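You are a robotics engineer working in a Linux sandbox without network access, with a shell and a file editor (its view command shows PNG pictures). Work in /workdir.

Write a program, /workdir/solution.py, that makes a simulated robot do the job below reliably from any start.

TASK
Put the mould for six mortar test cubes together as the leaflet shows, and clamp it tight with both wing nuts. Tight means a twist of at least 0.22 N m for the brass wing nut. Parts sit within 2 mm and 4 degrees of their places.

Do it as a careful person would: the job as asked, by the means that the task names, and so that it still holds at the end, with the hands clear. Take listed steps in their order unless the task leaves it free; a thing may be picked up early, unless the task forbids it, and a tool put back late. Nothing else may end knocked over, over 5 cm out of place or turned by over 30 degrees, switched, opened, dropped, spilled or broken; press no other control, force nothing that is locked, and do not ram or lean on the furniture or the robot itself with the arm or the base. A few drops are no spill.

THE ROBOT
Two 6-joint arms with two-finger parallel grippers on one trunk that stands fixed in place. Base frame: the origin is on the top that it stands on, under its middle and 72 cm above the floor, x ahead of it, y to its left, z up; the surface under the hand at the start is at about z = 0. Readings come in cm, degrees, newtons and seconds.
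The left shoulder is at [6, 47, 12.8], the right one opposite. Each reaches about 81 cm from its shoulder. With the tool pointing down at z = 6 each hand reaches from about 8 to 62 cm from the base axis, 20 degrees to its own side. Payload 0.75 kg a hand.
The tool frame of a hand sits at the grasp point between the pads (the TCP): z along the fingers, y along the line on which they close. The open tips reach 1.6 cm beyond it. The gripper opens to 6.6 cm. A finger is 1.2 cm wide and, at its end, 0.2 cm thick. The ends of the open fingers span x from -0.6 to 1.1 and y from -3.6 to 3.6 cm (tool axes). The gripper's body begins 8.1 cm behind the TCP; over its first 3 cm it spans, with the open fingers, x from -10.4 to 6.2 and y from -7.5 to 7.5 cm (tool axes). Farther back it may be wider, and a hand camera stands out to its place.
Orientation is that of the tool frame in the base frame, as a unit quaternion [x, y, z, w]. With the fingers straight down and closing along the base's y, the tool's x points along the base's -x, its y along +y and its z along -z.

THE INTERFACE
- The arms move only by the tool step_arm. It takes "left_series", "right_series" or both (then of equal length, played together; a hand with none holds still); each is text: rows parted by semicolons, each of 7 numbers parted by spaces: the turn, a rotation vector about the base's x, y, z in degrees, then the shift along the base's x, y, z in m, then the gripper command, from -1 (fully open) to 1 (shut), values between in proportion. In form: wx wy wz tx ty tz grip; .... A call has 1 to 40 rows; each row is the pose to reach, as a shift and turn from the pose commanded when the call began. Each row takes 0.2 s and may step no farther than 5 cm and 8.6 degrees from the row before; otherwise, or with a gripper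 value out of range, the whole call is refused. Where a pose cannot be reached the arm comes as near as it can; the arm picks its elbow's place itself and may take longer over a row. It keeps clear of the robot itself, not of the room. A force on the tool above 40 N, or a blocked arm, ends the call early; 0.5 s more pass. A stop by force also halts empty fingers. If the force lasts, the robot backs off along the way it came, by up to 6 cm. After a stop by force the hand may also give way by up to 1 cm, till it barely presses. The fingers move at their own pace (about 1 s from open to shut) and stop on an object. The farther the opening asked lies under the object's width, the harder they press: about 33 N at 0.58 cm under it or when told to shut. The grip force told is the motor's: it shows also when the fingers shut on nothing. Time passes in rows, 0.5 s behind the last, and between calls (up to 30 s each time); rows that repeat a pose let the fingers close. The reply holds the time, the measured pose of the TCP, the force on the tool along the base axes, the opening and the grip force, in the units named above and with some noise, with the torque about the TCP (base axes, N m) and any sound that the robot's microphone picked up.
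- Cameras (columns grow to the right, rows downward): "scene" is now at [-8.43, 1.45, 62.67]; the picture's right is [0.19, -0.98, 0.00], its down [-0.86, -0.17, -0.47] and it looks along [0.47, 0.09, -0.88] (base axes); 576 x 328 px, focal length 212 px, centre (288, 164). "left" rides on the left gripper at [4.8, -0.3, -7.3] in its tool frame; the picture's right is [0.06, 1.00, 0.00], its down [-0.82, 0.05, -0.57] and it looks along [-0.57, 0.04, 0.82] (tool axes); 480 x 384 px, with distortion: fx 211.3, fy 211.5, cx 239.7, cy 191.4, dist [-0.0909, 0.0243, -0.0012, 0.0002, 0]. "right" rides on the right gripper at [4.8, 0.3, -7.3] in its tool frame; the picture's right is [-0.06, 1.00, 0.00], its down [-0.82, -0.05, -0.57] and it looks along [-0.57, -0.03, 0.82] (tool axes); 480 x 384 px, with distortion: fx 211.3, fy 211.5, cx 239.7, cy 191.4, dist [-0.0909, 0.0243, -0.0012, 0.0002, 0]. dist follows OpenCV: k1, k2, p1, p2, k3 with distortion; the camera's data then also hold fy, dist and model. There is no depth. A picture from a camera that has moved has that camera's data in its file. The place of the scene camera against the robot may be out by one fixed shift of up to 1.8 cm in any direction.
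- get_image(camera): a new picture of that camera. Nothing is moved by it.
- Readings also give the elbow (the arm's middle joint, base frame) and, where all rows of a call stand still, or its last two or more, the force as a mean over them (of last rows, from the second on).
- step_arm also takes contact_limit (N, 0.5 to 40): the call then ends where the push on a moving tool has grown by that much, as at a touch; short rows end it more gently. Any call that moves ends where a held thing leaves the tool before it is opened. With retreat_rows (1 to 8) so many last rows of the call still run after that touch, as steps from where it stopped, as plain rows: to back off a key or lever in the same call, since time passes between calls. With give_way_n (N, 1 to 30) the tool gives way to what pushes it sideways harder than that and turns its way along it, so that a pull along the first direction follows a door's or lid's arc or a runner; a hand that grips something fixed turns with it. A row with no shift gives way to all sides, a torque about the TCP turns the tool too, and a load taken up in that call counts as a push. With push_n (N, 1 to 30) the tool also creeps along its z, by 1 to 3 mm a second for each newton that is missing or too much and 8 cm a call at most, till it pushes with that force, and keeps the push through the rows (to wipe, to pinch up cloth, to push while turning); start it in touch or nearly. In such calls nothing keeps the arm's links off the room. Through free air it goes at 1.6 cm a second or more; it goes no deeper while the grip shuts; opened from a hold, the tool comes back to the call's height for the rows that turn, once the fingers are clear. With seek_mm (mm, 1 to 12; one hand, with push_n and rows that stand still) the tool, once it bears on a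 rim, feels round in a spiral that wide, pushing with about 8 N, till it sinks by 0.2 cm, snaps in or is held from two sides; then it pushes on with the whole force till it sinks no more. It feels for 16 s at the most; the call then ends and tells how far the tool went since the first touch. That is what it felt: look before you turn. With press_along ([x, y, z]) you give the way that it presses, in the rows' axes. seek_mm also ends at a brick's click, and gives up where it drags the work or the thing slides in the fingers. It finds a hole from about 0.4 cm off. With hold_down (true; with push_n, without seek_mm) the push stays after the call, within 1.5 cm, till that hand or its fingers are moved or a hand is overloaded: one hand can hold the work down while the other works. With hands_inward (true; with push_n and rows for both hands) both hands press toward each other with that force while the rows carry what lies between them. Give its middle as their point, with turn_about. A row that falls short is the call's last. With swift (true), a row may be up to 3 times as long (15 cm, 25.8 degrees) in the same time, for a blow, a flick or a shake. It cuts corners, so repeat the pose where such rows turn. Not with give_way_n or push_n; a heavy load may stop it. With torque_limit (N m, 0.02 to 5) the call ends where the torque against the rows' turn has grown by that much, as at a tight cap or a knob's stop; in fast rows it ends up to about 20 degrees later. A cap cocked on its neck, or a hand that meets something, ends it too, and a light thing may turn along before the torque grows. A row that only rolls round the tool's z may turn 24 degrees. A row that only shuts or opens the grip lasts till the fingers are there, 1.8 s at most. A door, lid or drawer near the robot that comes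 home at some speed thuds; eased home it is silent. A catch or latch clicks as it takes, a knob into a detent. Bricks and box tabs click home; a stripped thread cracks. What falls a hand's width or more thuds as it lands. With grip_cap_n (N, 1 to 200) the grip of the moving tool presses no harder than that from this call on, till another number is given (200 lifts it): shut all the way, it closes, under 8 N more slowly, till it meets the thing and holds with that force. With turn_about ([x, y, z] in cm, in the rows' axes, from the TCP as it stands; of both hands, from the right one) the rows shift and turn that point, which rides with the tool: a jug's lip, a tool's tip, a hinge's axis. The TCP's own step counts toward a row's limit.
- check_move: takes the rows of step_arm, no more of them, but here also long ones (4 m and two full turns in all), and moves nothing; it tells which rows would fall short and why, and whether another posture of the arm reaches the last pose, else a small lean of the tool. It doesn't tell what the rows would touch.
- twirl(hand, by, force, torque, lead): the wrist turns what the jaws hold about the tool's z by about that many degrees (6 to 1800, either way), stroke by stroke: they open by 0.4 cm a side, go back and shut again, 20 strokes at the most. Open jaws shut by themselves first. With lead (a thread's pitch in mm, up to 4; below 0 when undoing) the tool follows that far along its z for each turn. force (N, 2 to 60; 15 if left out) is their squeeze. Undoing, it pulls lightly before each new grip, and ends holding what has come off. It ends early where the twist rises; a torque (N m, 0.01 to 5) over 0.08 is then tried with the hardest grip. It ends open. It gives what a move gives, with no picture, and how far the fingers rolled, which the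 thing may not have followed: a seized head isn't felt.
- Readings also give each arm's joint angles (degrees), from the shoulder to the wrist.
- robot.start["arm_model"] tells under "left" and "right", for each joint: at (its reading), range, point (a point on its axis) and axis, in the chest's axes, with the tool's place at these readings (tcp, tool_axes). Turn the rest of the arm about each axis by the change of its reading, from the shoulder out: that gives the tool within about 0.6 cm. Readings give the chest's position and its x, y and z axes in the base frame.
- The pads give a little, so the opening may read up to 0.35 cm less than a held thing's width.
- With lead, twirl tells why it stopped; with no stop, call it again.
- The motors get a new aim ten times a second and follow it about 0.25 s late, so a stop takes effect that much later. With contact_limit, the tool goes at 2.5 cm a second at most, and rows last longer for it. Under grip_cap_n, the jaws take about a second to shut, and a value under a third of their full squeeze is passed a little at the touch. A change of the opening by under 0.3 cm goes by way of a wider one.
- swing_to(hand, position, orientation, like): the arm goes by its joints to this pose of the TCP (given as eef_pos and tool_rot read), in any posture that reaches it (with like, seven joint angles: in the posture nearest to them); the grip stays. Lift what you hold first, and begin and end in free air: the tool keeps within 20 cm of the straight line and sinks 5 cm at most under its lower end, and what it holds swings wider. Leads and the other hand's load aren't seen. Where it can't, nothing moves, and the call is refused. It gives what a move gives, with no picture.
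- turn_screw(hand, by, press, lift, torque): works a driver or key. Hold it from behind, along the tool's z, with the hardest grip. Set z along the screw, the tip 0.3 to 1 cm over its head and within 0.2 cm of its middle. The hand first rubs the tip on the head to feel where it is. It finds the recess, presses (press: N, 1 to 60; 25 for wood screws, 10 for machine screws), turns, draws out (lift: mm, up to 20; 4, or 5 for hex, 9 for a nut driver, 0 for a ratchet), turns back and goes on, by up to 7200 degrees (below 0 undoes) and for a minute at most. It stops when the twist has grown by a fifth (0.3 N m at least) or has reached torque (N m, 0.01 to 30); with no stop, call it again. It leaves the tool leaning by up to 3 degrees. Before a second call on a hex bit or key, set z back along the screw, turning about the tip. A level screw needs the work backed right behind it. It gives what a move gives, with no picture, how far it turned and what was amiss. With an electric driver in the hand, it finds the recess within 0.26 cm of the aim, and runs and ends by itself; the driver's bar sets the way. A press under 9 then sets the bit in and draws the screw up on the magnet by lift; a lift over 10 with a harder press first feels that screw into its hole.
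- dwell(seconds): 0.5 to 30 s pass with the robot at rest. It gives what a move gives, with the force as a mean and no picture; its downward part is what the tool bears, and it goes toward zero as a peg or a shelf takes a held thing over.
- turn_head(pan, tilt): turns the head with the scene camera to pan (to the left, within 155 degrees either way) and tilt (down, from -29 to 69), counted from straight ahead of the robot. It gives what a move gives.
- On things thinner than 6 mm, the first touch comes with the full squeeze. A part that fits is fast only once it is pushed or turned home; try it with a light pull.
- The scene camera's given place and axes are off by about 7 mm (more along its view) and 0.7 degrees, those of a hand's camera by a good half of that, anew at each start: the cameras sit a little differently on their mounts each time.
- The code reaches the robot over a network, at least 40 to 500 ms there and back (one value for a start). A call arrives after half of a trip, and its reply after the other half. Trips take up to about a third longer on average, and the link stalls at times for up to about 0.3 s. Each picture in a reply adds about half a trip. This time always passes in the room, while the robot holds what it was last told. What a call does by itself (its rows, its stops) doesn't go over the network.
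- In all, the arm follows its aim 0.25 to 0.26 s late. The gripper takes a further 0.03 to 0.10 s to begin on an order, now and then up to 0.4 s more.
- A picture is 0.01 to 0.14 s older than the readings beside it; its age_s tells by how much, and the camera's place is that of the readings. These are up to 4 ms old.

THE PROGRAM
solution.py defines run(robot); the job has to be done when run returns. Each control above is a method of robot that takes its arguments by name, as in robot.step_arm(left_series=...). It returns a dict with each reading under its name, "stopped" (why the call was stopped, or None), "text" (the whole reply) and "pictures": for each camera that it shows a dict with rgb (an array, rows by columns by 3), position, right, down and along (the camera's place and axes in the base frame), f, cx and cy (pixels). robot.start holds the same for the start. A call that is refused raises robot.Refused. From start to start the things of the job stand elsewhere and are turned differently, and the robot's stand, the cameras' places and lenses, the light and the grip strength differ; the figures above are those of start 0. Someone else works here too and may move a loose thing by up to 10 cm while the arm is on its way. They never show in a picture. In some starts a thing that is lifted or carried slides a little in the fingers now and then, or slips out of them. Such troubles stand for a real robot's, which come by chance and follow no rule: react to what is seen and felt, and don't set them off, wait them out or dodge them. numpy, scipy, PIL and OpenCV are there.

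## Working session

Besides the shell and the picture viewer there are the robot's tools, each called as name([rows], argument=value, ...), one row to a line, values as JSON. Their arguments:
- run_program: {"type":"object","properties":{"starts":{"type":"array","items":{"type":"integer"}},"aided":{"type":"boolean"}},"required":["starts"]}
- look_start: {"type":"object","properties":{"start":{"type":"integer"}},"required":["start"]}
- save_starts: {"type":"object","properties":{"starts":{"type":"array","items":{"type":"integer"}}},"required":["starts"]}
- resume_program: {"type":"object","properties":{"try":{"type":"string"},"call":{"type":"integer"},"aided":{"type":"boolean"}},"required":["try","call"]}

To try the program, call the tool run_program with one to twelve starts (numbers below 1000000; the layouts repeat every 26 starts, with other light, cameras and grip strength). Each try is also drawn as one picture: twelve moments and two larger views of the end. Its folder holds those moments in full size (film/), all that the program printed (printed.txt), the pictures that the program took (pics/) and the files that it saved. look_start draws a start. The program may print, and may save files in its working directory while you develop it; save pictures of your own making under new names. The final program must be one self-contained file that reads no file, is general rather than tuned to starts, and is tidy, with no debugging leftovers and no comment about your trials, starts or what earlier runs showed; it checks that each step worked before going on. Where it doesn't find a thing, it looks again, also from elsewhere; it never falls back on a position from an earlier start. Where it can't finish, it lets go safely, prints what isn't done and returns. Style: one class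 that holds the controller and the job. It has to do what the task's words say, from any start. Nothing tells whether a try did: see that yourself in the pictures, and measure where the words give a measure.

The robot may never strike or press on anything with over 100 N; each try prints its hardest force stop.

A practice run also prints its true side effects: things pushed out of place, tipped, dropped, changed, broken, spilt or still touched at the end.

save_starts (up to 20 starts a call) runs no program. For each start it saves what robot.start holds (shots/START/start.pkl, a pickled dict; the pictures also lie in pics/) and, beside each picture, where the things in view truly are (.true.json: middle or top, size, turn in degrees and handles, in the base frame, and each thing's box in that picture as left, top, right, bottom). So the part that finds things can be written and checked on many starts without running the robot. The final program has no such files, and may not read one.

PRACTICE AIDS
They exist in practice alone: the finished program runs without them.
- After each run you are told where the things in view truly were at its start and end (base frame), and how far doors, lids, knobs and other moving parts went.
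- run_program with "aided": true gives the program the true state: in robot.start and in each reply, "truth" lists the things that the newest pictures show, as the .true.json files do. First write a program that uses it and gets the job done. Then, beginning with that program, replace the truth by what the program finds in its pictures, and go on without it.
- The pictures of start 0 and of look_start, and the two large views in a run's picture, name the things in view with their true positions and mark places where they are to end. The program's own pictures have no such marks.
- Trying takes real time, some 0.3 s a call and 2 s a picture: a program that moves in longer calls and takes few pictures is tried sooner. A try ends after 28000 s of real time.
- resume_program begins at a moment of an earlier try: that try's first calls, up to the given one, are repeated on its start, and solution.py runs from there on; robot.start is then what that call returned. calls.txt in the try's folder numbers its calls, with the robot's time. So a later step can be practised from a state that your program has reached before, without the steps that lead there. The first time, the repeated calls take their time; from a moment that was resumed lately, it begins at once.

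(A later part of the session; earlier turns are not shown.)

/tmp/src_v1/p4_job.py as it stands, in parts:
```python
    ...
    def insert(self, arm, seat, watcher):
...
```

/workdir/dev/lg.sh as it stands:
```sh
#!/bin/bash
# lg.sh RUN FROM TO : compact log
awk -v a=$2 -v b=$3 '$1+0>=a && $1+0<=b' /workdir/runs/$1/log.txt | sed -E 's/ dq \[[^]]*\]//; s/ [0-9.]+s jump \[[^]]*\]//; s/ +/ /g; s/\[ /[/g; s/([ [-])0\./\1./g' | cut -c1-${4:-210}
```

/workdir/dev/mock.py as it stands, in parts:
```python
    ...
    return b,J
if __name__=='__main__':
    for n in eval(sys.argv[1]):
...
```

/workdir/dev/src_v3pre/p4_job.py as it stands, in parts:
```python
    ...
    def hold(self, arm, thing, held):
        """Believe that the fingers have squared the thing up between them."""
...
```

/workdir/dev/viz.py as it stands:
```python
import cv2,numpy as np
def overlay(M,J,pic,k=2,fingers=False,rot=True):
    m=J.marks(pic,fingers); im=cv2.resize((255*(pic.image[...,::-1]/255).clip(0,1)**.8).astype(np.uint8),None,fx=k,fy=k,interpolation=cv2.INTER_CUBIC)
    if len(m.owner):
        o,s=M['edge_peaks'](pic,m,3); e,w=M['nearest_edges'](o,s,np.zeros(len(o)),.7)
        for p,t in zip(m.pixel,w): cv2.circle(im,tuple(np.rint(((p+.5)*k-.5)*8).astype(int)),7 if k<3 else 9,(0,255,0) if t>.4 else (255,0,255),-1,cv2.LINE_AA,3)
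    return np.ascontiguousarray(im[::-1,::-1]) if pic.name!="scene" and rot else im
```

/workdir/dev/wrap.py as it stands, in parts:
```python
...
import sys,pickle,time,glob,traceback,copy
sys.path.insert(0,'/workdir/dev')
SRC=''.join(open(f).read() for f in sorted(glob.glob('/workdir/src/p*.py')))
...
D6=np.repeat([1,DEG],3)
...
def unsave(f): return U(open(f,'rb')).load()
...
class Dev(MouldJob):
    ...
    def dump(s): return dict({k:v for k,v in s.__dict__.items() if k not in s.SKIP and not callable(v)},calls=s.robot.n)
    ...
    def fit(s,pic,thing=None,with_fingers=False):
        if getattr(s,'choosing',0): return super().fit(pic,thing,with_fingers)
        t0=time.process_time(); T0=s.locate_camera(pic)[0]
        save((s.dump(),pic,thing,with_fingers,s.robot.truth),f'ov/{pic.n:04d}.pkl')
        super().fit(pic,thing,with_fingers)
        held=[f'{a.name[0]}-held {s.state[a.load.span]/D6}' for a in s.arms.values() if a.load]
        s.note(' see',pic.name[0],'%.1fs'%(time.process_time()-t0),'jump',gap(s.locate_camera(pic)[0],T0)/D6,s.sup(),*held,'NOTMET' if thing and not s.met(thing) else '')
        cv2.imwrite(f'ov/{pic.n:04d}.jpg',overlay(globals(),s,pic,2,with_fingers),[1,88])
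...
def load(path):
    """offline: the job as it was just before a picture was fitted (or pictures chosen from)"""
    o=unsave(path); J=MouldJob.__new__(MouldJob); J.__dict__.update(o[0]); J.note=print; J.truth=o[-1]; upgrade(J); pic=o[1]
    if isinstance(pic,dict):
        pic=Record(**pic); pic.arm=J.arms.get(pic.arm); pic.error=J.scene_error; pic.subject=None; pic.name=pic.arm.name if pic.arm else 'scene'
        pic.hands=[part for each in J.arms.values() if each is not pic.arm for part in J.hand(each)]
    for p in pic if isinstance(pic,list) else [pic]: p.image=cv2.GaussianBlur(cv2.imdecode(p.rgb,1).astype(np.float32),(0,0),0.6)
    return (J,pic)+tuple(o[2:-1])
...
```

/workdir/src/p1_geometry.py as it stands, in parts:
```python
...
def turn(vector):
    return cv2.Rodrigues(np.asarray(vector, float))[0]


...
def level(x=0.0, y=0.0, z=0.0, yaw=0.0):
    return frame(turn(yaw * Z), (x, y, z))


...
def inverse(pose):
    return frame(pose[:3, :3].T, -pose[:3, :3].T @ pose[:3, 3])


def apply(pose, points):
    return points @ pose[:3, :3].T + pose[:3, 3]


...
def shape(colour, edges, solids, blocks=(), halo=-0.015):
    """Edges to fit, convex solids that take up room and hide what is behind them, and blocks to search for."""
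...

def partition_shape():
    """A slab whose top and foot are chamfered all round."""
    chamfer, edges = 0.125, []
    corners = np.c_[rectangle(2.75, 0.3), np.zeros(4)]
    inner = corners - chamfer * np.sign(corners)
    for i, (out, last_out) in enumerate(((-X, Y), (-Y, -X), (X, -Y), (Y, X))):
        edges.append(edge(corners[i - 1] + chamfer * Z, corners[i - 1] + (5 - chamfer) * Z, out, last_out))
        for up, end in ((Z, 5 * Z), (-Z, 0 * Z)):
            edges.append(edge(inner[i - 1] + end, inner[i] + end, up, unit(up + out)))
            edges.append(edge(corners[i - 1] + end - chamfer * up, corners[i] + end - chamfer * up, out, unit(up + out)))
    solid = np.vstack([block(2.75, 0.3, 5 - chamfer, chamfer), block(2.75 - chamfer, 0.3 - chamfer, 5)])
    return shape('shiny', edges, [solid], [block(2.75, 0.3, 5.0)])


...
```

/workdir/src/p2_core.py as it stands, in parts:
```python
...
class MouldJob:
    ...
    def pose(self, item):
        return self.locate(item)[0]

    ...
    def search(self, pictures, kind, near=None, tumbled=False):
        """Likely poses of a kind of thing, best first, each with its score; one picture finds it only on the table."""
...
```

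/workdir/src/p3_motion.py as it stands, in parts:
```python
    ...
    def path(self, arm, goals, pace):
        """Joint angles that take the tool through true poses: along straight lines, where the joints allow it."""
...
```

View /workdir/pics/b.png

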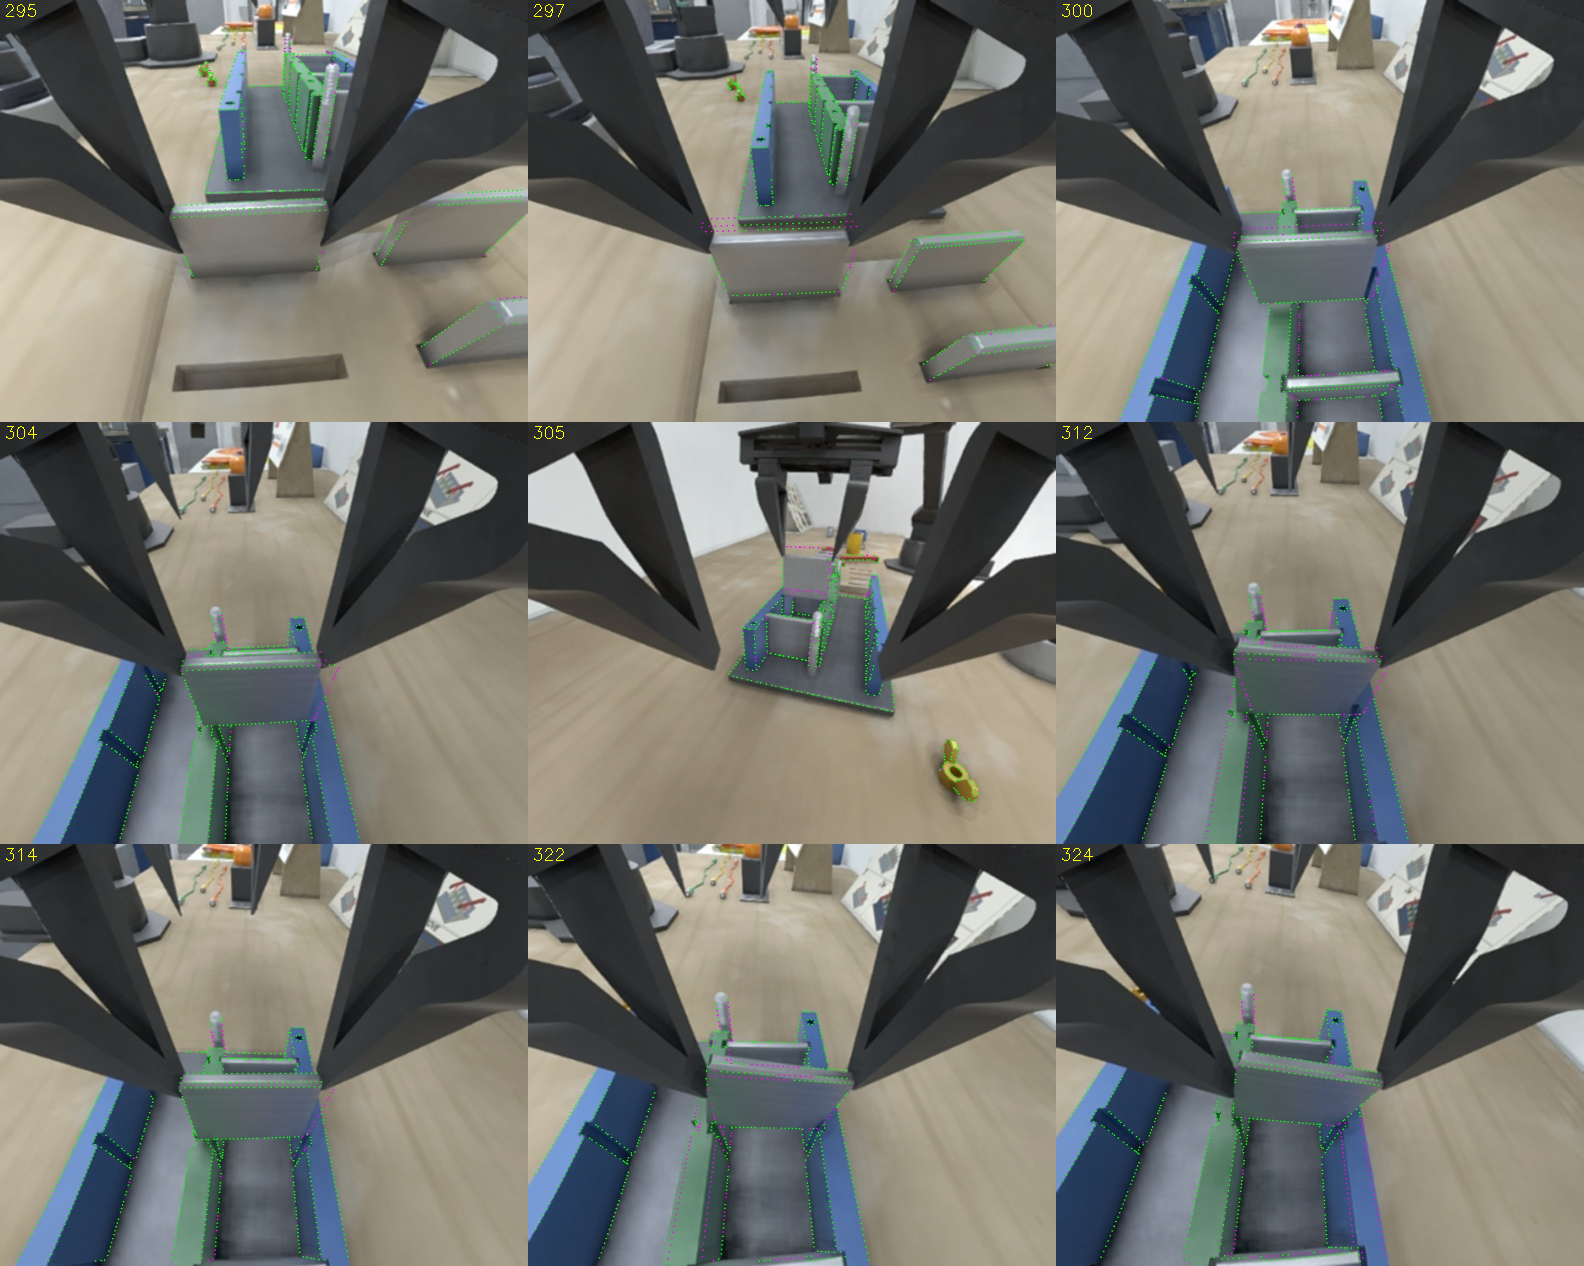

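```bash
cd /workdir; cat > /tmp/held.py <<'EOF'
import re,glob,numpy as np,collections
D=collections.defaultdict(list)
for f in sorted(glob.glob('/workdir/runs/02[678]*/log.txt')):
    cur=None; last=None
    for l in open(f):
        m=re.search(r'^(\d+) t\d+ grip (.*?) [\d.]+ \[',l)
        if m: cur=m.group(2); num=None; last=None
        m=re.search(r'^(\d+) t\d+ +see (\w) .*?\] (.*?) (\w)-held \[(.*?)\]',l)
        if m and m.group(2)==m.group(4) and cur:
            sups=re.findall(r'([a-z]{2})(\d+):(\d+)/(\d+)',m.group(3))
            c=[s for s in sups if s[0]==cur[:2]]
            import pickle
            D[cur].append((f.split('/')[-2],int(m.group(1)),c,m.group(5)))
import sys; sys.path.insert(0,'/workdir/dev')
from wrap import *
out=[]
for k,v in D.items():
    S=[]
    for run,n,c,h in v:
        try: d=unsave(f'/workdir/runs/{run}/ov/{n:04d}.pkl')
        except Exception as e: continue
        t=d[1].arm.load
        if t is None: continue
        s=[int(x[2]) for x in c if int(x[1])==t.number]
        S.append(s[0] if s else 0); out.append((k,run,n,S[-1],h))
    print(k,len(S),np.percentile(S,[1,3,5,10,25,50,75,95]))
pickle.dump(out,open('/tmp/held.pkl','wb'))
for o in out:
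    if o[3]<(68 if o[0]=='partition' else 72): print(o[0][:4],o[1],o[2],o[3],re.sub(r' +',' ',o[4]))
EOF
python3 /tmp/held.py | head -90
```

```text
middle wall 148 [86.47 87.00 87.00 87.00 88.00 89.00 89.00 90.00]
outer wall 281 [86.00 87.40 88.00 88.00 89.00 90.00 90.00 90.00]
yoke 270 [73.00 77.07 79.00 81.00 86.00 89.00 90.00 90.00]
nut 219 [70.90 81.54 83.00 84.00 86.00 87.00 88.00 89.00]
partition 848 [51.00 60.00 65.00 70.00 78.00 83.00 85.00 87.00]
yoke 028_start20 506 41 -0.08 -0.00 -0.03 -0.38 -7.51 -0.16
yoke 028_start20 507 70  -0.09 0.01 0.28 0.04 -52.34 -1.63
nut 026_start0 429 70  0.01 0.02 -0.04 3.02 0.82 -2.87
nut 028_start15 755 69 -0.10 0.05 0.24 4.26 -3.52 -2.01
nut 028_start15 759 70  0.00 0.02 0.08 4.66 -2.54 -3.08
part 026_start10 196 52 -0.07 -0.04 0.00 -2.80 0.68 2.45
part 026_start10 294 67 -0.06 -0.02 -0.08 -2.87 -5.37 -0.02
part 026_start7 198 57  0.02 -0.03 -0.02 0.21 1.01 -0.78
part 026_start7 204 65 -0.08 -0.10 -0.09 1.27 3.66 -0.23
part 026_start7 208 29 -0.08 -0.10 -0.09 1.27 3.66 -0.23
part 026_start7 209 52 -1.48 0.15 -0.09 -7.92 1.55 -1.86
part 026_start7 213 51 -1.59 0.13 0.11 -8.51 2.10 -2.30
part 026_start7 219 51 -1.49 0.10 0.24 -8.95 2.59 -2.11
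part 026_start7 221 50 -1.40 0.12 0.26 -8.67 2.74 -2.21
part 026_start7 227 50 -1.38 0.14 0.10 -8.27 3.35 -1.56
part 026_start7 229 51 -1.43 0.15 0.03 -8.10 5.07 -1.78
part 026_start7 235 52 -1.50 0.15 0.03 -8.03 5.42 -1.61
part 026_start7 237 50 -1.49 0.15 -0.03 -7.87 5.93 -1.82
part 026_start7 243 51 -1.52 0.15 0.08 -8.23 7.40 -1.93
part 026_start7 245 52 -1.56 0.15 0.11 -8.43 8.77 -2.18
part 026_start7 251 51 -1.59 0.14 0.16 -8.47 10.47 -1.89
part 026_start7 253 54 -1.69 0.14 0.17 -8.54 13.22 -2.02
part 026_start7 257 52 -1.73 0.14 0.03 -8.30 10.32 -1.66
part 026_start7 397 66  0.09 -0.01 -0.10 -0.21 -1.72 -0.02
part 027_start27 309 58  0.25 -0.01 0.41 0.21 0.24 0.30
part 027_start27 369 67  0.14 -0.03 -0.08 -0.90 -0.31 -0.39
part 027_start27 399 62  0.12 -0.04 -0.02 -0.91 -0.15 -0.35
part 027_start27 431 60  0.18 -0.03 -0.02 -0.60 -0.36 -0.49
part 027_start29 261 67 -0.04 -0.03 -0.20 -3.67 0.05 -0.08
part 027_start29 382 66 -0.08 -0.03 -0.12 -0.67 -0.05 -0.05
part 027_start29 415 61 -0.02 -0.01 0.03 0.20 -0.99 0.20
part 027_start30 345 63  0.12 -0.00 -0.07 0.29 -0.79 0.21
part 027_start30 377 65  0.07 0.01 -0.08 0.32 -0.18 0.02
part 027_start30 379 65  0.08 0.00 -0.11 -0.12 1.45 -0.25
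part 027_start31 192 62 -0.06 0.05 -0.04 2.02 1.19 -0.17
part 027_start31 194 63  0.03 0.05 -0.11 2.94 2.35 -0.41
part 027_start34 243 66  0.04 -0.03 -0.07 -0.56 -0.90 -0.37
part 027_start34 384 61 -0.06 0.01 -0.16 1.28 2.15 0.02
part 027_start34 415 64 -0.08 0.00 -0.06 -0.26 -1.51 0.21
part 027_start37 213 64 -0.08 -0.02 0.08 -0.11 1.63 0.13
part 027_start37 215 61 -0.10 0.04 0.07 -0.81 1.87 -0.62
part 027_start37 352 66 -0.05 -0.04 -0.12 -0.72 -1.00 -0.12
part 027_start37 386 60 -0.09 -0.00 0.13 -0.07 3.09 0.14
part 027_start37 388 52 -0.18 0.04 0.31 -0.97 4.69 -0.32
part 028_start14 297 57  0.51 -0.10 0.24 0.41 -1.47 1.40
part 028_start14 300 52  0.76 -0.21 0.49 0.09 -0.76 0.71
part 028_start14 312 53  0.57 -0.13 0.60 -3.56 -5.72 2.66
part 028_start14 322 63  0.22 0.07 0.88 -10.23 -9.10 1.77
part 028_start18 196 65  0.10 0.16 0.31 2.51 5.21 -2.27
part 028_start18 254 59  0.03 -0.10 0.26 0.35 1.23 0.33
part 028_start18 467 67 -0.02 -0.01 -0.08 0.35 -1.14 0.38
part 028_start19 172 61  0.00 -0.02 0.04 0.32 1.42 0.40
part 028_start19 174 61  0.43 -0.04 0.17 0.60 6.45 1.07
part 028_start19 217 0 0.00 0.00 0.00 0.00 0.00 0.00
part 028_start19 351 57  0.05 0.01 0.04 0.10 1.02 -1.40
part 028_start19 496 67  0.10 -0.01 -0.00 -0.04 -0.53 0.24
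part 028_start19 528 65  0.12 -0.01 -0.02 -0.36 -1.19 0.09
part 028_start20 177 57  0.06 0.03 0.17 -2.13 3.39 -1.49
part 028_start20 298 64  0.05 -0.03 -0.01 -0.48 -1.03 -0.66
part 028_start20 437 65  0.05 -0.00 0.05 0.46 -0.39 0.29
part 028_start20 468 66  0.02 -0.01 -0.00 0.29 -1.36 0.18
part 028_start38 350 67 -0.12 -0.03 -0.06 -0.77 -0.75 -0.47
part 028_start38 439 62 -0.16 -0.02 -0.04 -1.01 2.90 -0.19
part 028_start38 470 65 -0.08 -0.02 -0.07 -0.44 0.07 0.05
part 028_start38 512 60 -0.07 -0.00 -0.07 0.43 -0.82 0.08
```

```bash
cd /workdir; cat > /tmp/t.py <<'EOF'
import sys; sys.path.insert(0,'/workdir/dev')
from wrap import *
J,pic,thing,wf=load('/workdir/runs/028_start14/ov/0297.pkl')
for t in J.truth[:30]: print(str(t)[:260])
print(thing.number, J.pose(thing)[:3,3], J.pose(J.plate)[:3,3])
EOF
python3 /tmp/t.py; grep -n "def best_guess" -A32 src/p1_geometry.py; grep -n "def edge_peaks" -A42 src/p1_geometry.py
```

```text
{'name': 'mould base', 'centre': [29.5, 1.0, 4.1], 'size': [27.0, 16.4, 8.1], 'yaw': -91.0, 'tilt': 0, 'foot_top_z': [0.0, 8.1]}
{'name': 'outer mould wall', 'centre': [35.7, 0.8, 3.5], 'size': [24.0, 1.2, 5.0], 'yaw': 89.0, 'tilt': 0, 'foot_top_z': [1.0, 6.0]}
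{'name': 'outer mould wall', 'centre': [23.3, 1.1, 3.5], 'size': [24.0, 1.2, 5.0], 'yaw': -91.0, 'tilt': 0, 'foot_top_z': [1.0, 6.0]}
{'name': 'middle mould wall', 'centre': [29.5, 1.0, 3.5], 'size': [19.0, 1.2, 5.0], 'yaw': -92.0, 'tilt': 0, 'foot_top_z': [1.0, 6.0]}
{'name': 'mould partition', 'centre': [24.1, -18.7, 3.7], 'size': [0.6, 5.5, 5.0], 'yaw': -91.0, 'tilt': 1, 'foot_top_z': [1.2, 6.2]}
{'name': 'mould partition', 'centre': [32.6, -1.9, 3.5], 'size': [0.6, 5.5, 5.0], 'yaw': -91.0, 'tilt': 0, 'foot_top_z': [1.0, 6.0]}
{'name': 'mould partition', 'centre': [32.3, -7.5, 3.5], 'size': [0.6, 5.5, 5.0], 'yaw': -91.0, 'tilt': 0, 'foot_top_z': [1.0, 6.0]}
{'name': 'mould partition', 'centre': [32.8, 9.3, 3.5], 'size': [0.6, 5.5, 5.0], 'yaw': 89.0, 'tilt': 180, 'foot_top_z': [1.0, 6.0]}
{'name': 'mould partition', 'centre': [32.8, -18.7, 2.9], 'size': [0.6, 5.5, 5.0], 'yaw': -90.0, 'tilt': 0, 'foot_top_z': [0.4, 5.4]}
{'name': 'mould partition', 'centre': [32.8, -22.9, 2.9], 'size': [0.6, 5.5, 5.0], 'yaw': -90.0, 'tilt': 0, 'foot_top_z': [0.4, 5.4]}
{'name': 'mould partition', 'centre': [32.8, -27.1, 2.9], 'size': [0.6, 5.5, 5.0], 'yaw': -90.0, 'tilt': 0, 'foot_top_z': [0.4, 5.4]}
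{'name': 'mould partition', 'centre': [32.8, -31.3, 2.9], 'size': [0.6, 5.5, 5.0], 'yaw': -90.0, 'tilt': 0, 'foot_top_z': [0.4, 5.4]}
{'name': 'mould yoke', 'centre': [36.1, -35.9, 0.9], 'size': [2.4, 15.2, 1.8], 'yaw': -87.0, 'tilt': 0, 'foot_top_z': [0.0, 1.8]}
{'name': 'mould yoke', 'centre': [25.4, -47.1, 0.9], 'size': [2.4, 15.2, 1.8], 'yaw': -63.0, 'tilt': 0, 'foot_top_z': [0.0, 1.8]}
{'name': 'brass wing nut', 'centre': [18.0, 19.5, 1.2], 'size': [4.0, 1.6, 2.3], 'yaw': -86.0, 'tilt': 0, 'foot_top_z': [0.0, 2.3]}
{'name': 'brass wing nut', 'centre': [15.7, 27.3, 1.2], 'size': [4.0, 1.6, 2.3], 'yaw': -104.0, 'tilt': 0, 'foot_top_z': [0.0, 2.3]}
5 [ 24.63 -19.11   2.93] [30.17  0.65  0.02]
422:def best_guess(spread, scores, reach, random):
423-    """The standard normal vector z for which the pixel offsets spread @ z meet most edges."""
424-    values, vectors = np.linalg.eigh(spread.T @ spread / len(spread))
425-    values, vectors = values[-6:], vectors[:, -6:]
426-    spread = spread @ vectors
427-    mean, covariance = np.zeros(6), np.diag(1 / (1 / 1.7 + values / (0.6 * reach) ** 2))
428-    rows = np.arange(len(spread)) * (scores.shape[1] + 2)
429-    for blur in np.geomspace(max(1.2, reach / 7), 1.0, 7):
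430-        field = cv2.GaussianBlur(scores.astype(np.float32), (8 * int(2 * blur) + 1, 1), 2 * blur) * 5 * blur
431-        field = np.log(np.pad(field.clip(0, 1), ((0, 0), (1, 1)), constant_values=0.1) + 0.3).ravel()
432-        tries = random.multivariate_normal(mean, covariance, 1200)
433-        columns = np.clip((tries @ spread.T + reach) * 2 + 1.5, 0, scores.shape[1] + 1).astype(int)
434-        merit = field[rows + columns].sum(1) * min(0.5, 60 / len(rows)) - 0.5 * (tries ** 2).sum(1)
435-        best = tries[np.argsort(-merit)[:50]]
436-        mean, covariance = best[:12].mean(0), np.cov(best.T) * 1.4
437-    return vectors @ mean
438-
439-
440-def nearest_edges(offsets, scores, expected, width):
441-    """For each mark the offset of the edge near the expected one, and the trust in it from 0 to 1."""
442-    weights = scores * np.exp(-0.5 * ((offsets - expected[:, None]) / width) ** 2)
443-    total = weights.sum(1) + 1e-9
444-    return (weights * offsets).sum(1) / total, total / (total + 0.1)
445-
446-
447-def condition(mean, covariance, rows, values, weights):
448-    """A Gaussian's mean and covariance given rows @ state = values, each with the weight 1 / variance."""
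449-    weighted = rows.T * weights
450-    covariance = np.linalg.solve(np.eye(len(mean)) + covariance @ (weighted @ rows), covariance)
451-    covariance = (covariance + covariance.T) / 2
452-    return mean + covariance @ (weighted @ (values - rows @ mean)), covariance
453-
454-
400:def edge_peaks(picture, marks, reach):
401-    """Offsets in pixels along each mark's normal, and how much like the expected edge each one looks."""
402-    steps = np.arange(-reach - 2, reach + 2.1, 0.5)
403-    lines = marks.pixel[:, None] + steps[:, None] * marks.normal[:, None]
404-    sideways = marks.normal[:, None, ::-1] * (1, -1)
405-    colours = sum(sample(picture.image, lines + k * sideways, cv2.INTER_CUBIC) for k in (-1, 0, 1)) / 3
406-    change = colours[:, 4:-2] - colours[:, 2:-4]
407-    light = change.mean(2)
408-    size = np.sqrt(light ** 2 + 6 * change.var(2))
409-    before, here, after = size[:, :-2], size[:, 1:-1], size[:, 2:]
410-    peak = (here > before) & (here >= after)
411-    offsets = steps[4:-4] + peak * 0.25 * (before - after) / np.minimum(before - 2 * here + after, -1e-6)
412-    strength = (here / (colours[:, 4:-4].mean(2) + 25)) ** 2
413-    scores = peak * strength / (strength + 0.07 ** 2)
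414-    scores[(marks.kind[:, None] != EDGE) & (light[:, 1:-1] > 0)] *= 0.05
415-    for colour in set(marks.colour):
416-        rows = marks.colour == colour
417-        match = likeness(colour, colours[rows], picture.table)
418-        scores[rows] *= 0.05 + 0.95 * np.maximum(match[:, :-8], match[:, 2:-6])
419-    return offsets, scores
420-
421-
422-def best_guess(spread, scores, reach, random):
423-    """The standard normal vector z for which the pixel offsets spread @ z meet most edges."""
424-    values, vectors = np.linalg.eigh(spread.T @ spread / len(spread))
425-    values, vectors = values[-6:], vectors[:, -6:]
426-    spread = spread @ vectors
427-    mean, covariance = np.zeros(6), np.diag(1 / (1 / 1.7 + values / (0.6 * reach) ** 2))
428-    rows = np.arange(len(spread)) * (scores.shape[1] + 2)
429-    for blur in np.geomspace(max(1.2, reach / 7), 1.0, 7):
430-        field = cv2.GaussianBlur(scores.astype(np.float32), (8 * int(2 * blur) + 1, 1), 2 * blur) * 5 * blur
431-        field = np.log(np.pad(field.clip(0, 1), ((0, 0), (1, 1)), constant_values=0.1) + 0.3).ravel()
432-        tries = random.multivariate_normal(mean, covariance, 1200)
433-        columns = np.clip((tries @ spread.T + reach) * 2 + 1.5, 0, scores.shape[1] + 1).astype(int)
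434-        merit = field[rows + columns].sum(1) * min(0.5, 60 / len(rows)) - 0.5 * (tries ** 2).sum(1)
435-        best = tries[np.argsort(-merit)[:50]]
436-        mean, covariance = best[:12].mean(0), np.cov(best.T) * 1.4
437-    return vectors @ mean
438-
439-
440-def nearest_edges(offsets, scores, expected, width):
441-    """For each mark the offset of the edge near the expected one, and the trust in it from 0 to 1."""
442-    weights = scores * np.exp(-0.5 * ((offsets - expected[:, None]) / width) ** 2)
```

```bash
cd /workdir; cat > /tmp/hv.py <<'EOF'
import sys; sys.path.insert(0,'/workdir/dev')
from wrap import *
NAMES={'outer mould wall':'outer wall','middle mould wall':'middle wall','mould partition':'partition','mould yoke':'yoke','brass wing nut':'nut'}
def err(J,t):
    """error of a held thing's middle against truth, after aligning the standing walls/partitions"""
    T=[(NAMES.get(x['name']),np.array(x['centre'])) for x in J.truth if x['name'] in NAMES]
    A,B=[],[]
    here=apply(J.pose(t),t.shape.middle)
    for o in J.things:
        if o is t or o.lost or o.kind not in('partition','outer wall','middle wall') or o.parent is None or hasattr(o.parent,'joints'): continue
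        p=apply(J.pose(o),o.shape.middle); c=[q for k,q in T if k==o.kind]
        if not c: continue
        q=min(c,key=lambda q:np.linalg.norm(q-p))
        if np.linalg.norm(q-p)<2 and np.linalg.norm(p-here)<22: A.append(p);B.append(q)
    if not A: return np.full(3,np.nan)
    A,B=np.array(A),np.array(B); w=1/(4+np.linalg.norm(A-here,axis=1))**2; w/=w.sum(); a,b=w@A,w@B
    yaw=0
    if len(A)>2:
        u,v=(A-a)[:,:2],(B-b)[:,:2]; yaw=np.arctan2(w@(u[:,0]*v[:,1]-u[:,1]*v[:,0]),w@(u*v).sum(1)+1e-6)
    p=turn(yaw*Z)@(here-a)+b; c=[q for k,q in T if k==t.kind]
    return p-min(c,key=lambda q:np.linalg.norm(q-p)) if c else np.full(3,np.nan)
def variant(J,pic,arm):
    thing,pad=arm.load,arm.hold.grip.pad
    held=inverse(J.pose(arm))@J.pose(thing)
    J.fit(pic,thing); s0=J.seen.support[thing.number]; e0=err(J,thing); m0=J.seen.shown[thing.number]*(s0-.45)
    state,cov=J.state,J.covariance; out=[]
    down=-J.pose(arm)[2,:3]*(1,0,1)
    for slide in (0,.4,.8,1.2,1.6,-.4,-.8,-1.2):
        J.state,J.covariance=state.copy(),cov.copy()
        J.put(thing,arm,level(*slide*down)@held,np.array([.2,.06,.2,1.5*DEG,5*DEG,1.2*DEG]),pivot=level(*pad))
        J.fit(pic); s=J.seen.support[thing.number]
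        out.append((slide,s,J.seen.shown[thing.number],J.seen.merit,err(J,thing),gap(inverse(J.pose(arm))@J.pose(thing),held)/D6))
    return s0,m0,e0,out
if __name__=='__main__':
    H=[o for o in pickle.load(open('/tmp/held.pkl','rb')) if o[0]=='partition' and 0<o[3]<74 and o[1]!='026_start7']
    k=int(sys.argv[1]); R=[]
    for o in H[k::2]:
        J,pic,thing,wf=load(f'/workdir/runs/{o[1]}/ov/{o[2]:04d}.pkl'); J.note=lambda *a:None
        if thing is None: continue
        R.append((o,variant(J,pic,pic.arm)))
    pickle.dump(R,open(f'/tmp/hv{k}.pkl','wb'))
EOF
(python3 /tmp/hv.py 0 & python3 /tmp/hv.py 1; wait) 2>&1 | tail; cat > /tmp/t.py <<'EOF'
import pickle,numpy as np
np.set_printoptions(precision=2,suppress=True,linewidth=250,floatmode='fixed')
R=pickle.load(open('/tmp/hv0.pkl','rb'))+pickle.load(open('/tmp/hv1.pkl','rb'))
R.sort(key=lambda r:r[0][1:3]); n=0
for o,(s0,m0,e0,out) in R:
    b=max(out,key=lambda x:x[2]*(x[1]-.45)); c=max(out,key=lambda x:x[1])
    f=np.linalg.norm
    if max(f(e0),f(b[4]),f(c[4]))>.35: print(o[1][2:],o[2],'old %.2f e%.2f'%(s0,f(e0)),'| merit',b[0],'%.2f/%d e%.2f'%(b[1],b[2],f(b[4])),'| supp',c[0],'%.2f/%d e%.2f'%(c[1],c[2],f(c[4])))
    else: n+=1
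print(n,len(R))
EOF
python3 /tmp/t.py
```

```text
7_start15 344 old 0.70 e0.08 | merit 1.6 0.71/107 e1.02 | supp 1.6 0.71/107 e1.02
7_start29 352 old 0.69 e0.14 | merit -1.2 0.69/115 e0.42 | supp -1.2 0.69/115 e0.42
7_start30 169 old 0.70 e0.09 | merit 1.2 0.68/144 e0.55 | supp -0.8 0.70/125 e0.47
7_start30 345 old 0.63 e0.03 | merit -1.2 0.64/122 e0.37 | supp -1.2 0.64/122 e0.37
7_start31 194 old 0.63 e0.35 | merit 1.2 0.61/99 e1.65 | supp 0.8 0.62/83 e0.87
7_start31 198 old 0.68 e0.33 | merit 0.4 0.82/58 e0.63 | supp 0.4 0.82/58 e0.63
7_start31 204 old 0.71 e0.16 | merit 0.4 0.81/63 e0.40 | supp 0.4 0.81/63 e0.40
7_start31 210 old 0.73 e0.12 | merit -0.8 0.66/109 e0.73 | supp 0.8 0.76/58 e0.48
7_start31 271 old 0.73 e0.05 | merit -0.8 0.75/121 e0.53 | supp -0.8 0.75/121 e0.53
7_start37 388 old 0.52 e0.29 | merit 1.2 0.54/88 e0.43 | supp 1.2 0.54/88 e0.43
8_start14 297 old 0.57 e1.34 | merit 0.8 0.76/115 e0.25 | supp 1.2 0.77/102 e0.14
8_start14 300 old 0.52 e1.06 | merit 1.2 0.87/127 e0.02 | supp 1.2 0.87/127 e0.02
8_start14 304 old 0.70 e0.96 | merit 1.6 0.84/126 e0.04 | supp 1.6 0.84/126 e0.04
8_start14 312 old 0.53 e0.46 | merit 1.6 0.53/145 e1.28 | supp 0 0.54/127 e0.46
8_start14 314 old 0.71 e0.72 | merit 1.2 0.84/122 e0.08 | supp 1.2 0.84/122 e0.08
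8_start14 322 old 0.63 e0.26 | merit -0.8 0.63/130 e0.39 | supp 0.4 0.63/123 e0.28
8_start18 180 old 0.69 e1.13 | merit 1.6 0.77/113 e0.08 | supp 1.6 0.77/113 e0.08
8_start18 183 old 0.69 e0.74 | merit 1.2 0.87/112 e0.06 | supp 1.2 0.87/112 e0.06
8_start18 196 old 0.65 e0.39 | merit -0.4 0.64/122 e0.56 | supp -0.4 0.64/122 e0.56
8_start18 198 old 0.73 e0.66 | merit 1.2 0.86/112 e0.10 | supp 1.2 0.86/112 e0.10
8_start18 254 old 0.59 e0.68 | merit 0.8 0.81/115 e0.06 | supp 0.8 0.81/115 e0.06
8_start19 174 old 0.61 e0.48 | merit 0.4 0.86/60 e0.13 | supp 0.4 0.86/60 e0.13
8_start19 464 old 0.68 e0.09 | merit 0.8 0.69/113 e0.40 | supp 0.8 0.69/113 e0.40
8_start19 496 old 0.67 e0.06 | merit -1.2 0.66/124 e0.80 | supp -0.4 0.67/112 e0.04
8_start19 528 old 0.65 e0.07 | merit -1.2 0.65/128 e0.55 | supp -0.8 0.66/122 e0.30
8_start20 298 old 0.64 e0.06 | merit -0.8 0.66/117 e0.38 | supp -0.8 0.66/117 e0.38
8_start20 437 old 0.65 e0.09 | merit 1.2 0.67/110 e0.75 | supp 1.2 0.67/110 e0.75
8_start38 439 old 0.62 e0.05 | merit -0.8 0.62/116 e0.38 | supp -0.8 0.62/116 e0.38
61 89
```

```bash
cd /workdir; dev/lg.sh 028_start18 173 200 200 | sed -E 's/ (pl0|mi10|ou1[12]|yo1[34]|nu1[56]):[0-9/]+//g'; echo; dev/lg.sh 028_start18 247 262 200 | sed -E 's/ (pl0|mi10|ou1[12]|yo1[34]|nu1[56]):[0-9/]+//g'; echo;  dev/lg.sh 028_start19 160 176 200 | sed -E 's/ (pl0|mi10|ou1[12]|yo1[34]|nu1[56]):[0-9/]+//g'
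```

```text
173 t359 see r pa2:72/94 pa3:77/88 pa4:82/39 pa5:88/32 pa6:86/89 pa8:85/22 pa9:83/18 
174 t363 mv r 8 at [24.28 -30.63 5.04] err [-.12 .02 -.11 .02 .05 .25] F [1.00 .20 6.50] 
175 t363 see r pa2:86/102 pa3:80/104 pa4:82/55 pa5:86/32 pa6:85/34 pa8:79/28 pa9:86/19 
176 t365 mv r 2 at [24.30 -30.64 4.97] err [-.10 .01 -.05 .02 .01 .23] F [-7.00 -3.90 1.50] 
177 t366 grip partition 5.42 [.01 -.10 -.04 .00 .02 .23]
178 t366 see r pa2:85/86 pa3:82/104 pa4:82/58 pa5:86/32 pa6:85/30 pa8:80/17 pa9:86/16 r-held [.01 -.01 -.00 .23 3.04 .39] 
179 t369 mv r 7 at [24.40 -30.81 7.54] err [.03 -.06 .35 .68 -.50 -.15] F [1.40 -1.10 -11.10] 
180 t369 see r pa2:69/113 pa3:83/87 pa4:85/38 pa5:87/32 pa6:86/95 pa8:80/19 pa9:87/14 r-held [.11 .02 .19 -.30 1.07 .09] 
181 t377 mv l 16 at [22.98 27.97 22.87] err [-.02 -.03 .87 -.96 -.86 -.07] F [6.80 -10.10 3.30] 
182 t382 mv r 21 at [26.80 -7.56 12.94] err [.04 .11 -.62 -.92 .34 .12] F [.60 -.30 3.80] 
183 t382 see r pa2:69/116 r-held [.15 .23 .53 .90 -1.52 .80] 
184 t388 mv l 10 at [24.47 12.00 13.06] err [.15 .20 .06 .20 -.29 -.04] F [-3.40 6.20 .20] 
186 t389 see l pa2:27/32 r-held [.15 .23 .53 .90 -1.52 .80] 
187 t392 mv r 2 at [27.14 -7.73 12.36] err [.15 -.10 -.32 -.36 .21 .13] F [-6.10 -8.50 -2.30] 
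188 t392 see r pa2:75/115 r-held [.18 .26 .49 .88 -1.54 .76] 
189 t392 see l pa2:22/33 r-held [.18 .26 .49 .88 -1.54 .76] 
190 t397 mv r 6 at [27.19 -7.74 11.90] err [.16 -.13 -.13 -.12 .15 .14] F [.80 .20 3.30] 
191 t399 mv r 6 at [27.13 -7.64 11.79] err [.12 -.03 .11 -.10 -.48 -.31] F [5.80 7.50 12.40] 
192 t401 mv r 6 at [27.14 -7.46 11.79] err [.12 .15 .35 .42 -.48 -.17] F [3.60 6.40 13.40] 
193 t403 mv r 6 at [27.12 -7.44 11.78] err [.10 .17 .43 1.04 -.57 -.25] F [7.80 13.50 16.00] 
194 t405 mv r 6 at [27.04 -7.46 11.79] err [.02 .15 .45 .49 -.08 .38] F [-3.10 -4.90 7.40] 
194 t405 offset [.01 .19 5.75 .51 -.05 .39]
195 t408 mv r 11 P at [26.55 -7.31 10.51] err [-.46 .30 .36 .78 .34 .56] F [.60 5.80 16.10] 
196 t408 see r pa2:65/121 r-held [.10 .16 .31 2.51 5.21 -2.27] 
196 t408 lowered 4.10 [-.37 -.07 4.62 -5.90 -1.17 3.76]
196 t408 BLOCKED
197 t413 mv r 6 at [26.62 -8.07 11.76] err [-.33 -.21 -.72 -1.22 .84 .20] F [6.90 12.50 -2.70] 
198 t413 see r pa2:73/116 r-held [.11 .17 .43 4.43 -.22 .17] 
199 t413 see l pa2:39/33 r-held [.11 .17 .43 4.43 -.22 .17] 
200 t419 mv r 7 at [26.87 -7.86 11.56] err [-.14 -.16 -.40 -.44 .40 -.02] F [-8.00 -14.40 -3.60] 

247 t500 see r pa2:51/27 pa3:91/12 pa4:74/97 pa5:83/42 pa7:79/97 pa8:84/100 
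248 t503 mv r 8 at [24.46 -22.38 5.19] err [.08 .05 .01 -.07 -.34 .07] F [-.30 1.20 5.90] 
249 t503 see r pa2:59/29 pa3:90/13 pa4:85/105 pa5:84/98 pa7:86/67 pa8:78/36 
250 t505 mv r 2 at [24.40 -22.37 4.99] err [.01 .05 -.05 -.05 .33 .31] F [-6.00 -5.60 2.10] 
251 t507 grip partition 5.43 [.04 -.01 -.05 .35 -.02 .28]
252 t507 see r pa2:58/30 pa3:91/13 pa4:85/86 pa5:82/98 pa7:84/61 pa8:80/26 r-held [-.11 .00 -.02 .46 .23 .42] 
253 t510 mv r 7 at [24.28 -22.56 7.30] err [-.10 -.08 .15 .40 -.14 -.04] F [.10 3.00 -10.00] 
254 t510 see r pa2:55/26 pa3:90/12 pa4:59/119 pa5:82/81 pa7:81/85 pa8:84/101 r-held [.03 -.10 .26 .35 1.23 .33] 
255 t516 mv l 10 at [22.81 28.02 22.10] err [-.20 .02 .10 -.44 -.28 -.25] F [-1.80 -.30 -10.20] 
256 t521 mv r 22 at [27.70 3.15 13.09] err [.01 -.12 -.56 -.61 .29 -.25] F [2.60 3.10 4.40] 
257 t521 see r pa3:76/74 pa4:85/114 r-held [-.02 -.05 .78 .14 -.82 -.09] 
258 t525 mv l 10 at [25.32 22.86 12.98] err [-.04 -.05 -.02 .32 .47 .11] F [.10 -1.00 7.60] 
259 t525 see l pa4:79/32 r-held [-.03 -.04 .81 .19 -.70 -.03] 
260 t527 mv r 2 at [27.75 2.98 12.54] err [.05 -.17 -.44 -.70 .50 -.14] F [-9.10 -23.40 -5.30] 
261 t527 see r pa3:81/76 pa4:86/115 r-held [-.05 -.04 .87 .33 -.47 .04] 
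262 t527 see l pa4:79/32 r-held [-.05 -.04 .87 .34 -.46 -.02] 

160 t397 mv r 32 at [18.18 -19.44 10.74] err [.02 .06 -.23 -.41 .37 .25] F [1.40 -.80 7.80] 
161 t397 see r pa2:81/61 pa3:45/94 pa4:52/90 pa5:84/38 pa7:85/58 pa8:82/99 pa9:84/34 
162 t400 mv r 6 at [18.39 -19.29 7.69] err [.05 -.07 -.27 -.01 .20 -.11] F [1.30 1.10 6.30] 
163 t400 see r pa2:70/65 pa3:52/114 pa4:58/94 pa5:75/34 pa7:82/40 pa8:83/113 
164 t406 mv r 8 at [18.41 -19.00 5.17] err [.06 .15 .01 -.14 .30 .17] F [2.70 -.90 5.70] 
165 t406 see r pa2:72/61 pa3:57/117 pa4:59/52 pa5:84/32 
166 t408 mv r 2 at [18.41 -19.11 5.29] err [.06 .01 .28 .39 -.47 -.11] F [5.20 13.20 -4.60] 
167 t409 mv r 2 at [18.35 -19.21 5.07] err [-.00 -.10 .06 -.10 -.09 -.05] F [-7.40 -9.70 .60] 
168 t411 mv r 2 at [18.25 -19.14 4.97] err [-.11 -.03 -.04 -.20 .19 -.01] F [-2.70 -9.50 2.60] 
169 t412 mv r 2 at [18.46 -18.98 5.03] err [.10 .14 .02 .31 -.40 .05] F [-1.70 -5.00 1.90] 
170 t413 mv r 2 at [18.36 -19.13 5.42] err [.01 -.01 .41 .30 -.37 -.09] F [6.80 10.20 -5.70] 
171 t415 grip partition 5.41 [.23 .02 .33 -.35 .31 .14]
172 t415 see r pa2:61/45 pa3:54/117 pa4:48/48 pa5:81/33 pa7:81/14 pa8:83/14 r-held [.00 -.02 .04 .32 1.42 .40] 
173 t418 mv r 7 at [18.27 -19.03 7.51] err [-.00 -.04 -.15 -.02 .43 -.05] F [1.50 -.20 -11.80] 
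174 t418 see r pa2:61/60 pa3:42/113 pa4:38/12 pa7:84/32 pa8:84/102 pa9:86/12 r-held [.43 -.04 .17 .60 6.45 1.07] 
175 t424 mv l 10 at [22.96 27.97 22.45] err [-.04 -.02 .45 -.74 -.35 .09] F [8.10 -9.90 6.10] 
```

```bash
cd /workdir; cat > /tmp/t.py <<'EOF'
import re,glob,numpy as np,collections
D=collections.defaultdict(list)
for f in sorted(glob.glob('/workdir/runs/02[678]*/log.txt')):
    cur=None
    for l in open(f):
        m=re.search(r'^(\d+) t\d+ grip (.*?) [\d.]+ \[',l)
        if m: cur=m.group(2); continue
        m=re.search(r' mv .* err \[(.*?)\].*F \[(.*?)\]',l)
        if m and cur:
            e=np.array(m.group(1).split(),float); F=np.array(m.group(2).split(),float); D[cur].append(np.r_[e[2],F[2]]); 
            if e[2]<-.8: print(f.split('/')[-2],l[:8],cur,e[2],F)
            cur=None
for k,v in D.items(): print(k,len(v),np.percentile(v,[0,5,50,95,100],axis=0).T.round(2).tolist())
EOF
python3 /tmp/t.py; cat dev/ed.py; cat /tmp/m.py
```

```text
026_start0 228 t435 yoke -0.9 [  0.   -2.1 -13.5]
026_start15 234 t482 yoke -1.44 [ -1.1   1.4 -12. ]
026_start15 269 t564 yoke -1.12 [  2.8  -4.8 -11.7]
027_start15 481 t878 yoke -1.05 [ 10.8 -13.5  -9.3]
027_start29 527 t971 yoke -0.85 [ -1.4  -1.1 -13.1]
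027_start30 486 t955 yoke -0.92 [  2.1  -1.5 -11.5]
028_start15 184 t349 partition -0.82 [ 0.6 -1.  -9.7]
028_start15 483 t857 yoke -0.92 [  0.3  -0.4 -12.6]
028_start19 608 t142 yoke -0.92 [ -0.1  -0.3 -11.6]
028_start20 592 t119 yoke -1.01 [  0.3   1.  -11.8]
028_start30 198 t411 partition -0.82 [ 0.2 -0.4 -9.5]
028_start30 650 t136 nut -1.01 [ -1.1  -3.8 -18.7]
028_start38 605 t131 yoke -1.2 [  0.8  -0.7 -12.7]
028_start38 1124 t26 nut -1.7 [ -5.4  -1.9 -37.9]
middle wall 29 [[-0.56, -0.47, -0.23, 0.35, 0.57], [-14.6, -14.16, -12.8, -3.04, 3.8]]
outer wall 52 [[-0.71, -0.5, -0.14, 0.14, 0.67], [-16.6, -15.44, -14.5, -11.61, 2.5]]
yoke 56 [[-1.44, -1.07, -0.1, 0.28, 0.37], [-20.9, -16.3, -13.2, -11.22, -9.2]]
nut 54 [[-1.7, -0.36, 0.12, 0.33, 0.43], [-37.9, -12.7, -10.85, -7.36, -6.2]]
partition 146 [[-0.82, -0.63, 0.02, 0.36, 0.49], [-13.1, -12.38, -10.8, 1.48, 13.9]]
def sub(f,*pairs):
    p='/workdir/src/'+f; import glob; p=glob.glob(p+'*')[0]; s=open(p).read()
    for a,b in zip(pairs[::2],pairs[1::2]):
        assert s.count(a)==1,(s.count(a),a); s=s.replace(a,b)
    open(p,'w').write(s)
def method(f,name,new):
    """replace a whole method or function (up to the next def / section) by new text"""
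    import glob,re; p=glob.glob('/workdir/src/'+f+'*')[0]; s=open(p).read()
    m=re.search(r'^( *)(@staticmethod\n *)?def '+name+r'\(',s,re.M); ind=m.group(1)
    n=re.compile(r'^ {0,%d}(@|def |# ---|class |[A-Z_]+.* = )'%len(ind),re.M).search(s,m.end())
    open(p,'w').write(s[:m.start()]+(new.strip('\n')+('\n\n' if ind else '\n\n\n') if new else '')+(s[n.start():] if n else ''))
J.screw_down=lambda hold,seat: J.let_go(hold.arm,J.plate,seat,SEATED)
J.prepare(); J.fit_walls(); J.fit_partitions(); J.fit_yokes(); J.fit_nuts(); J.withdraw()
```

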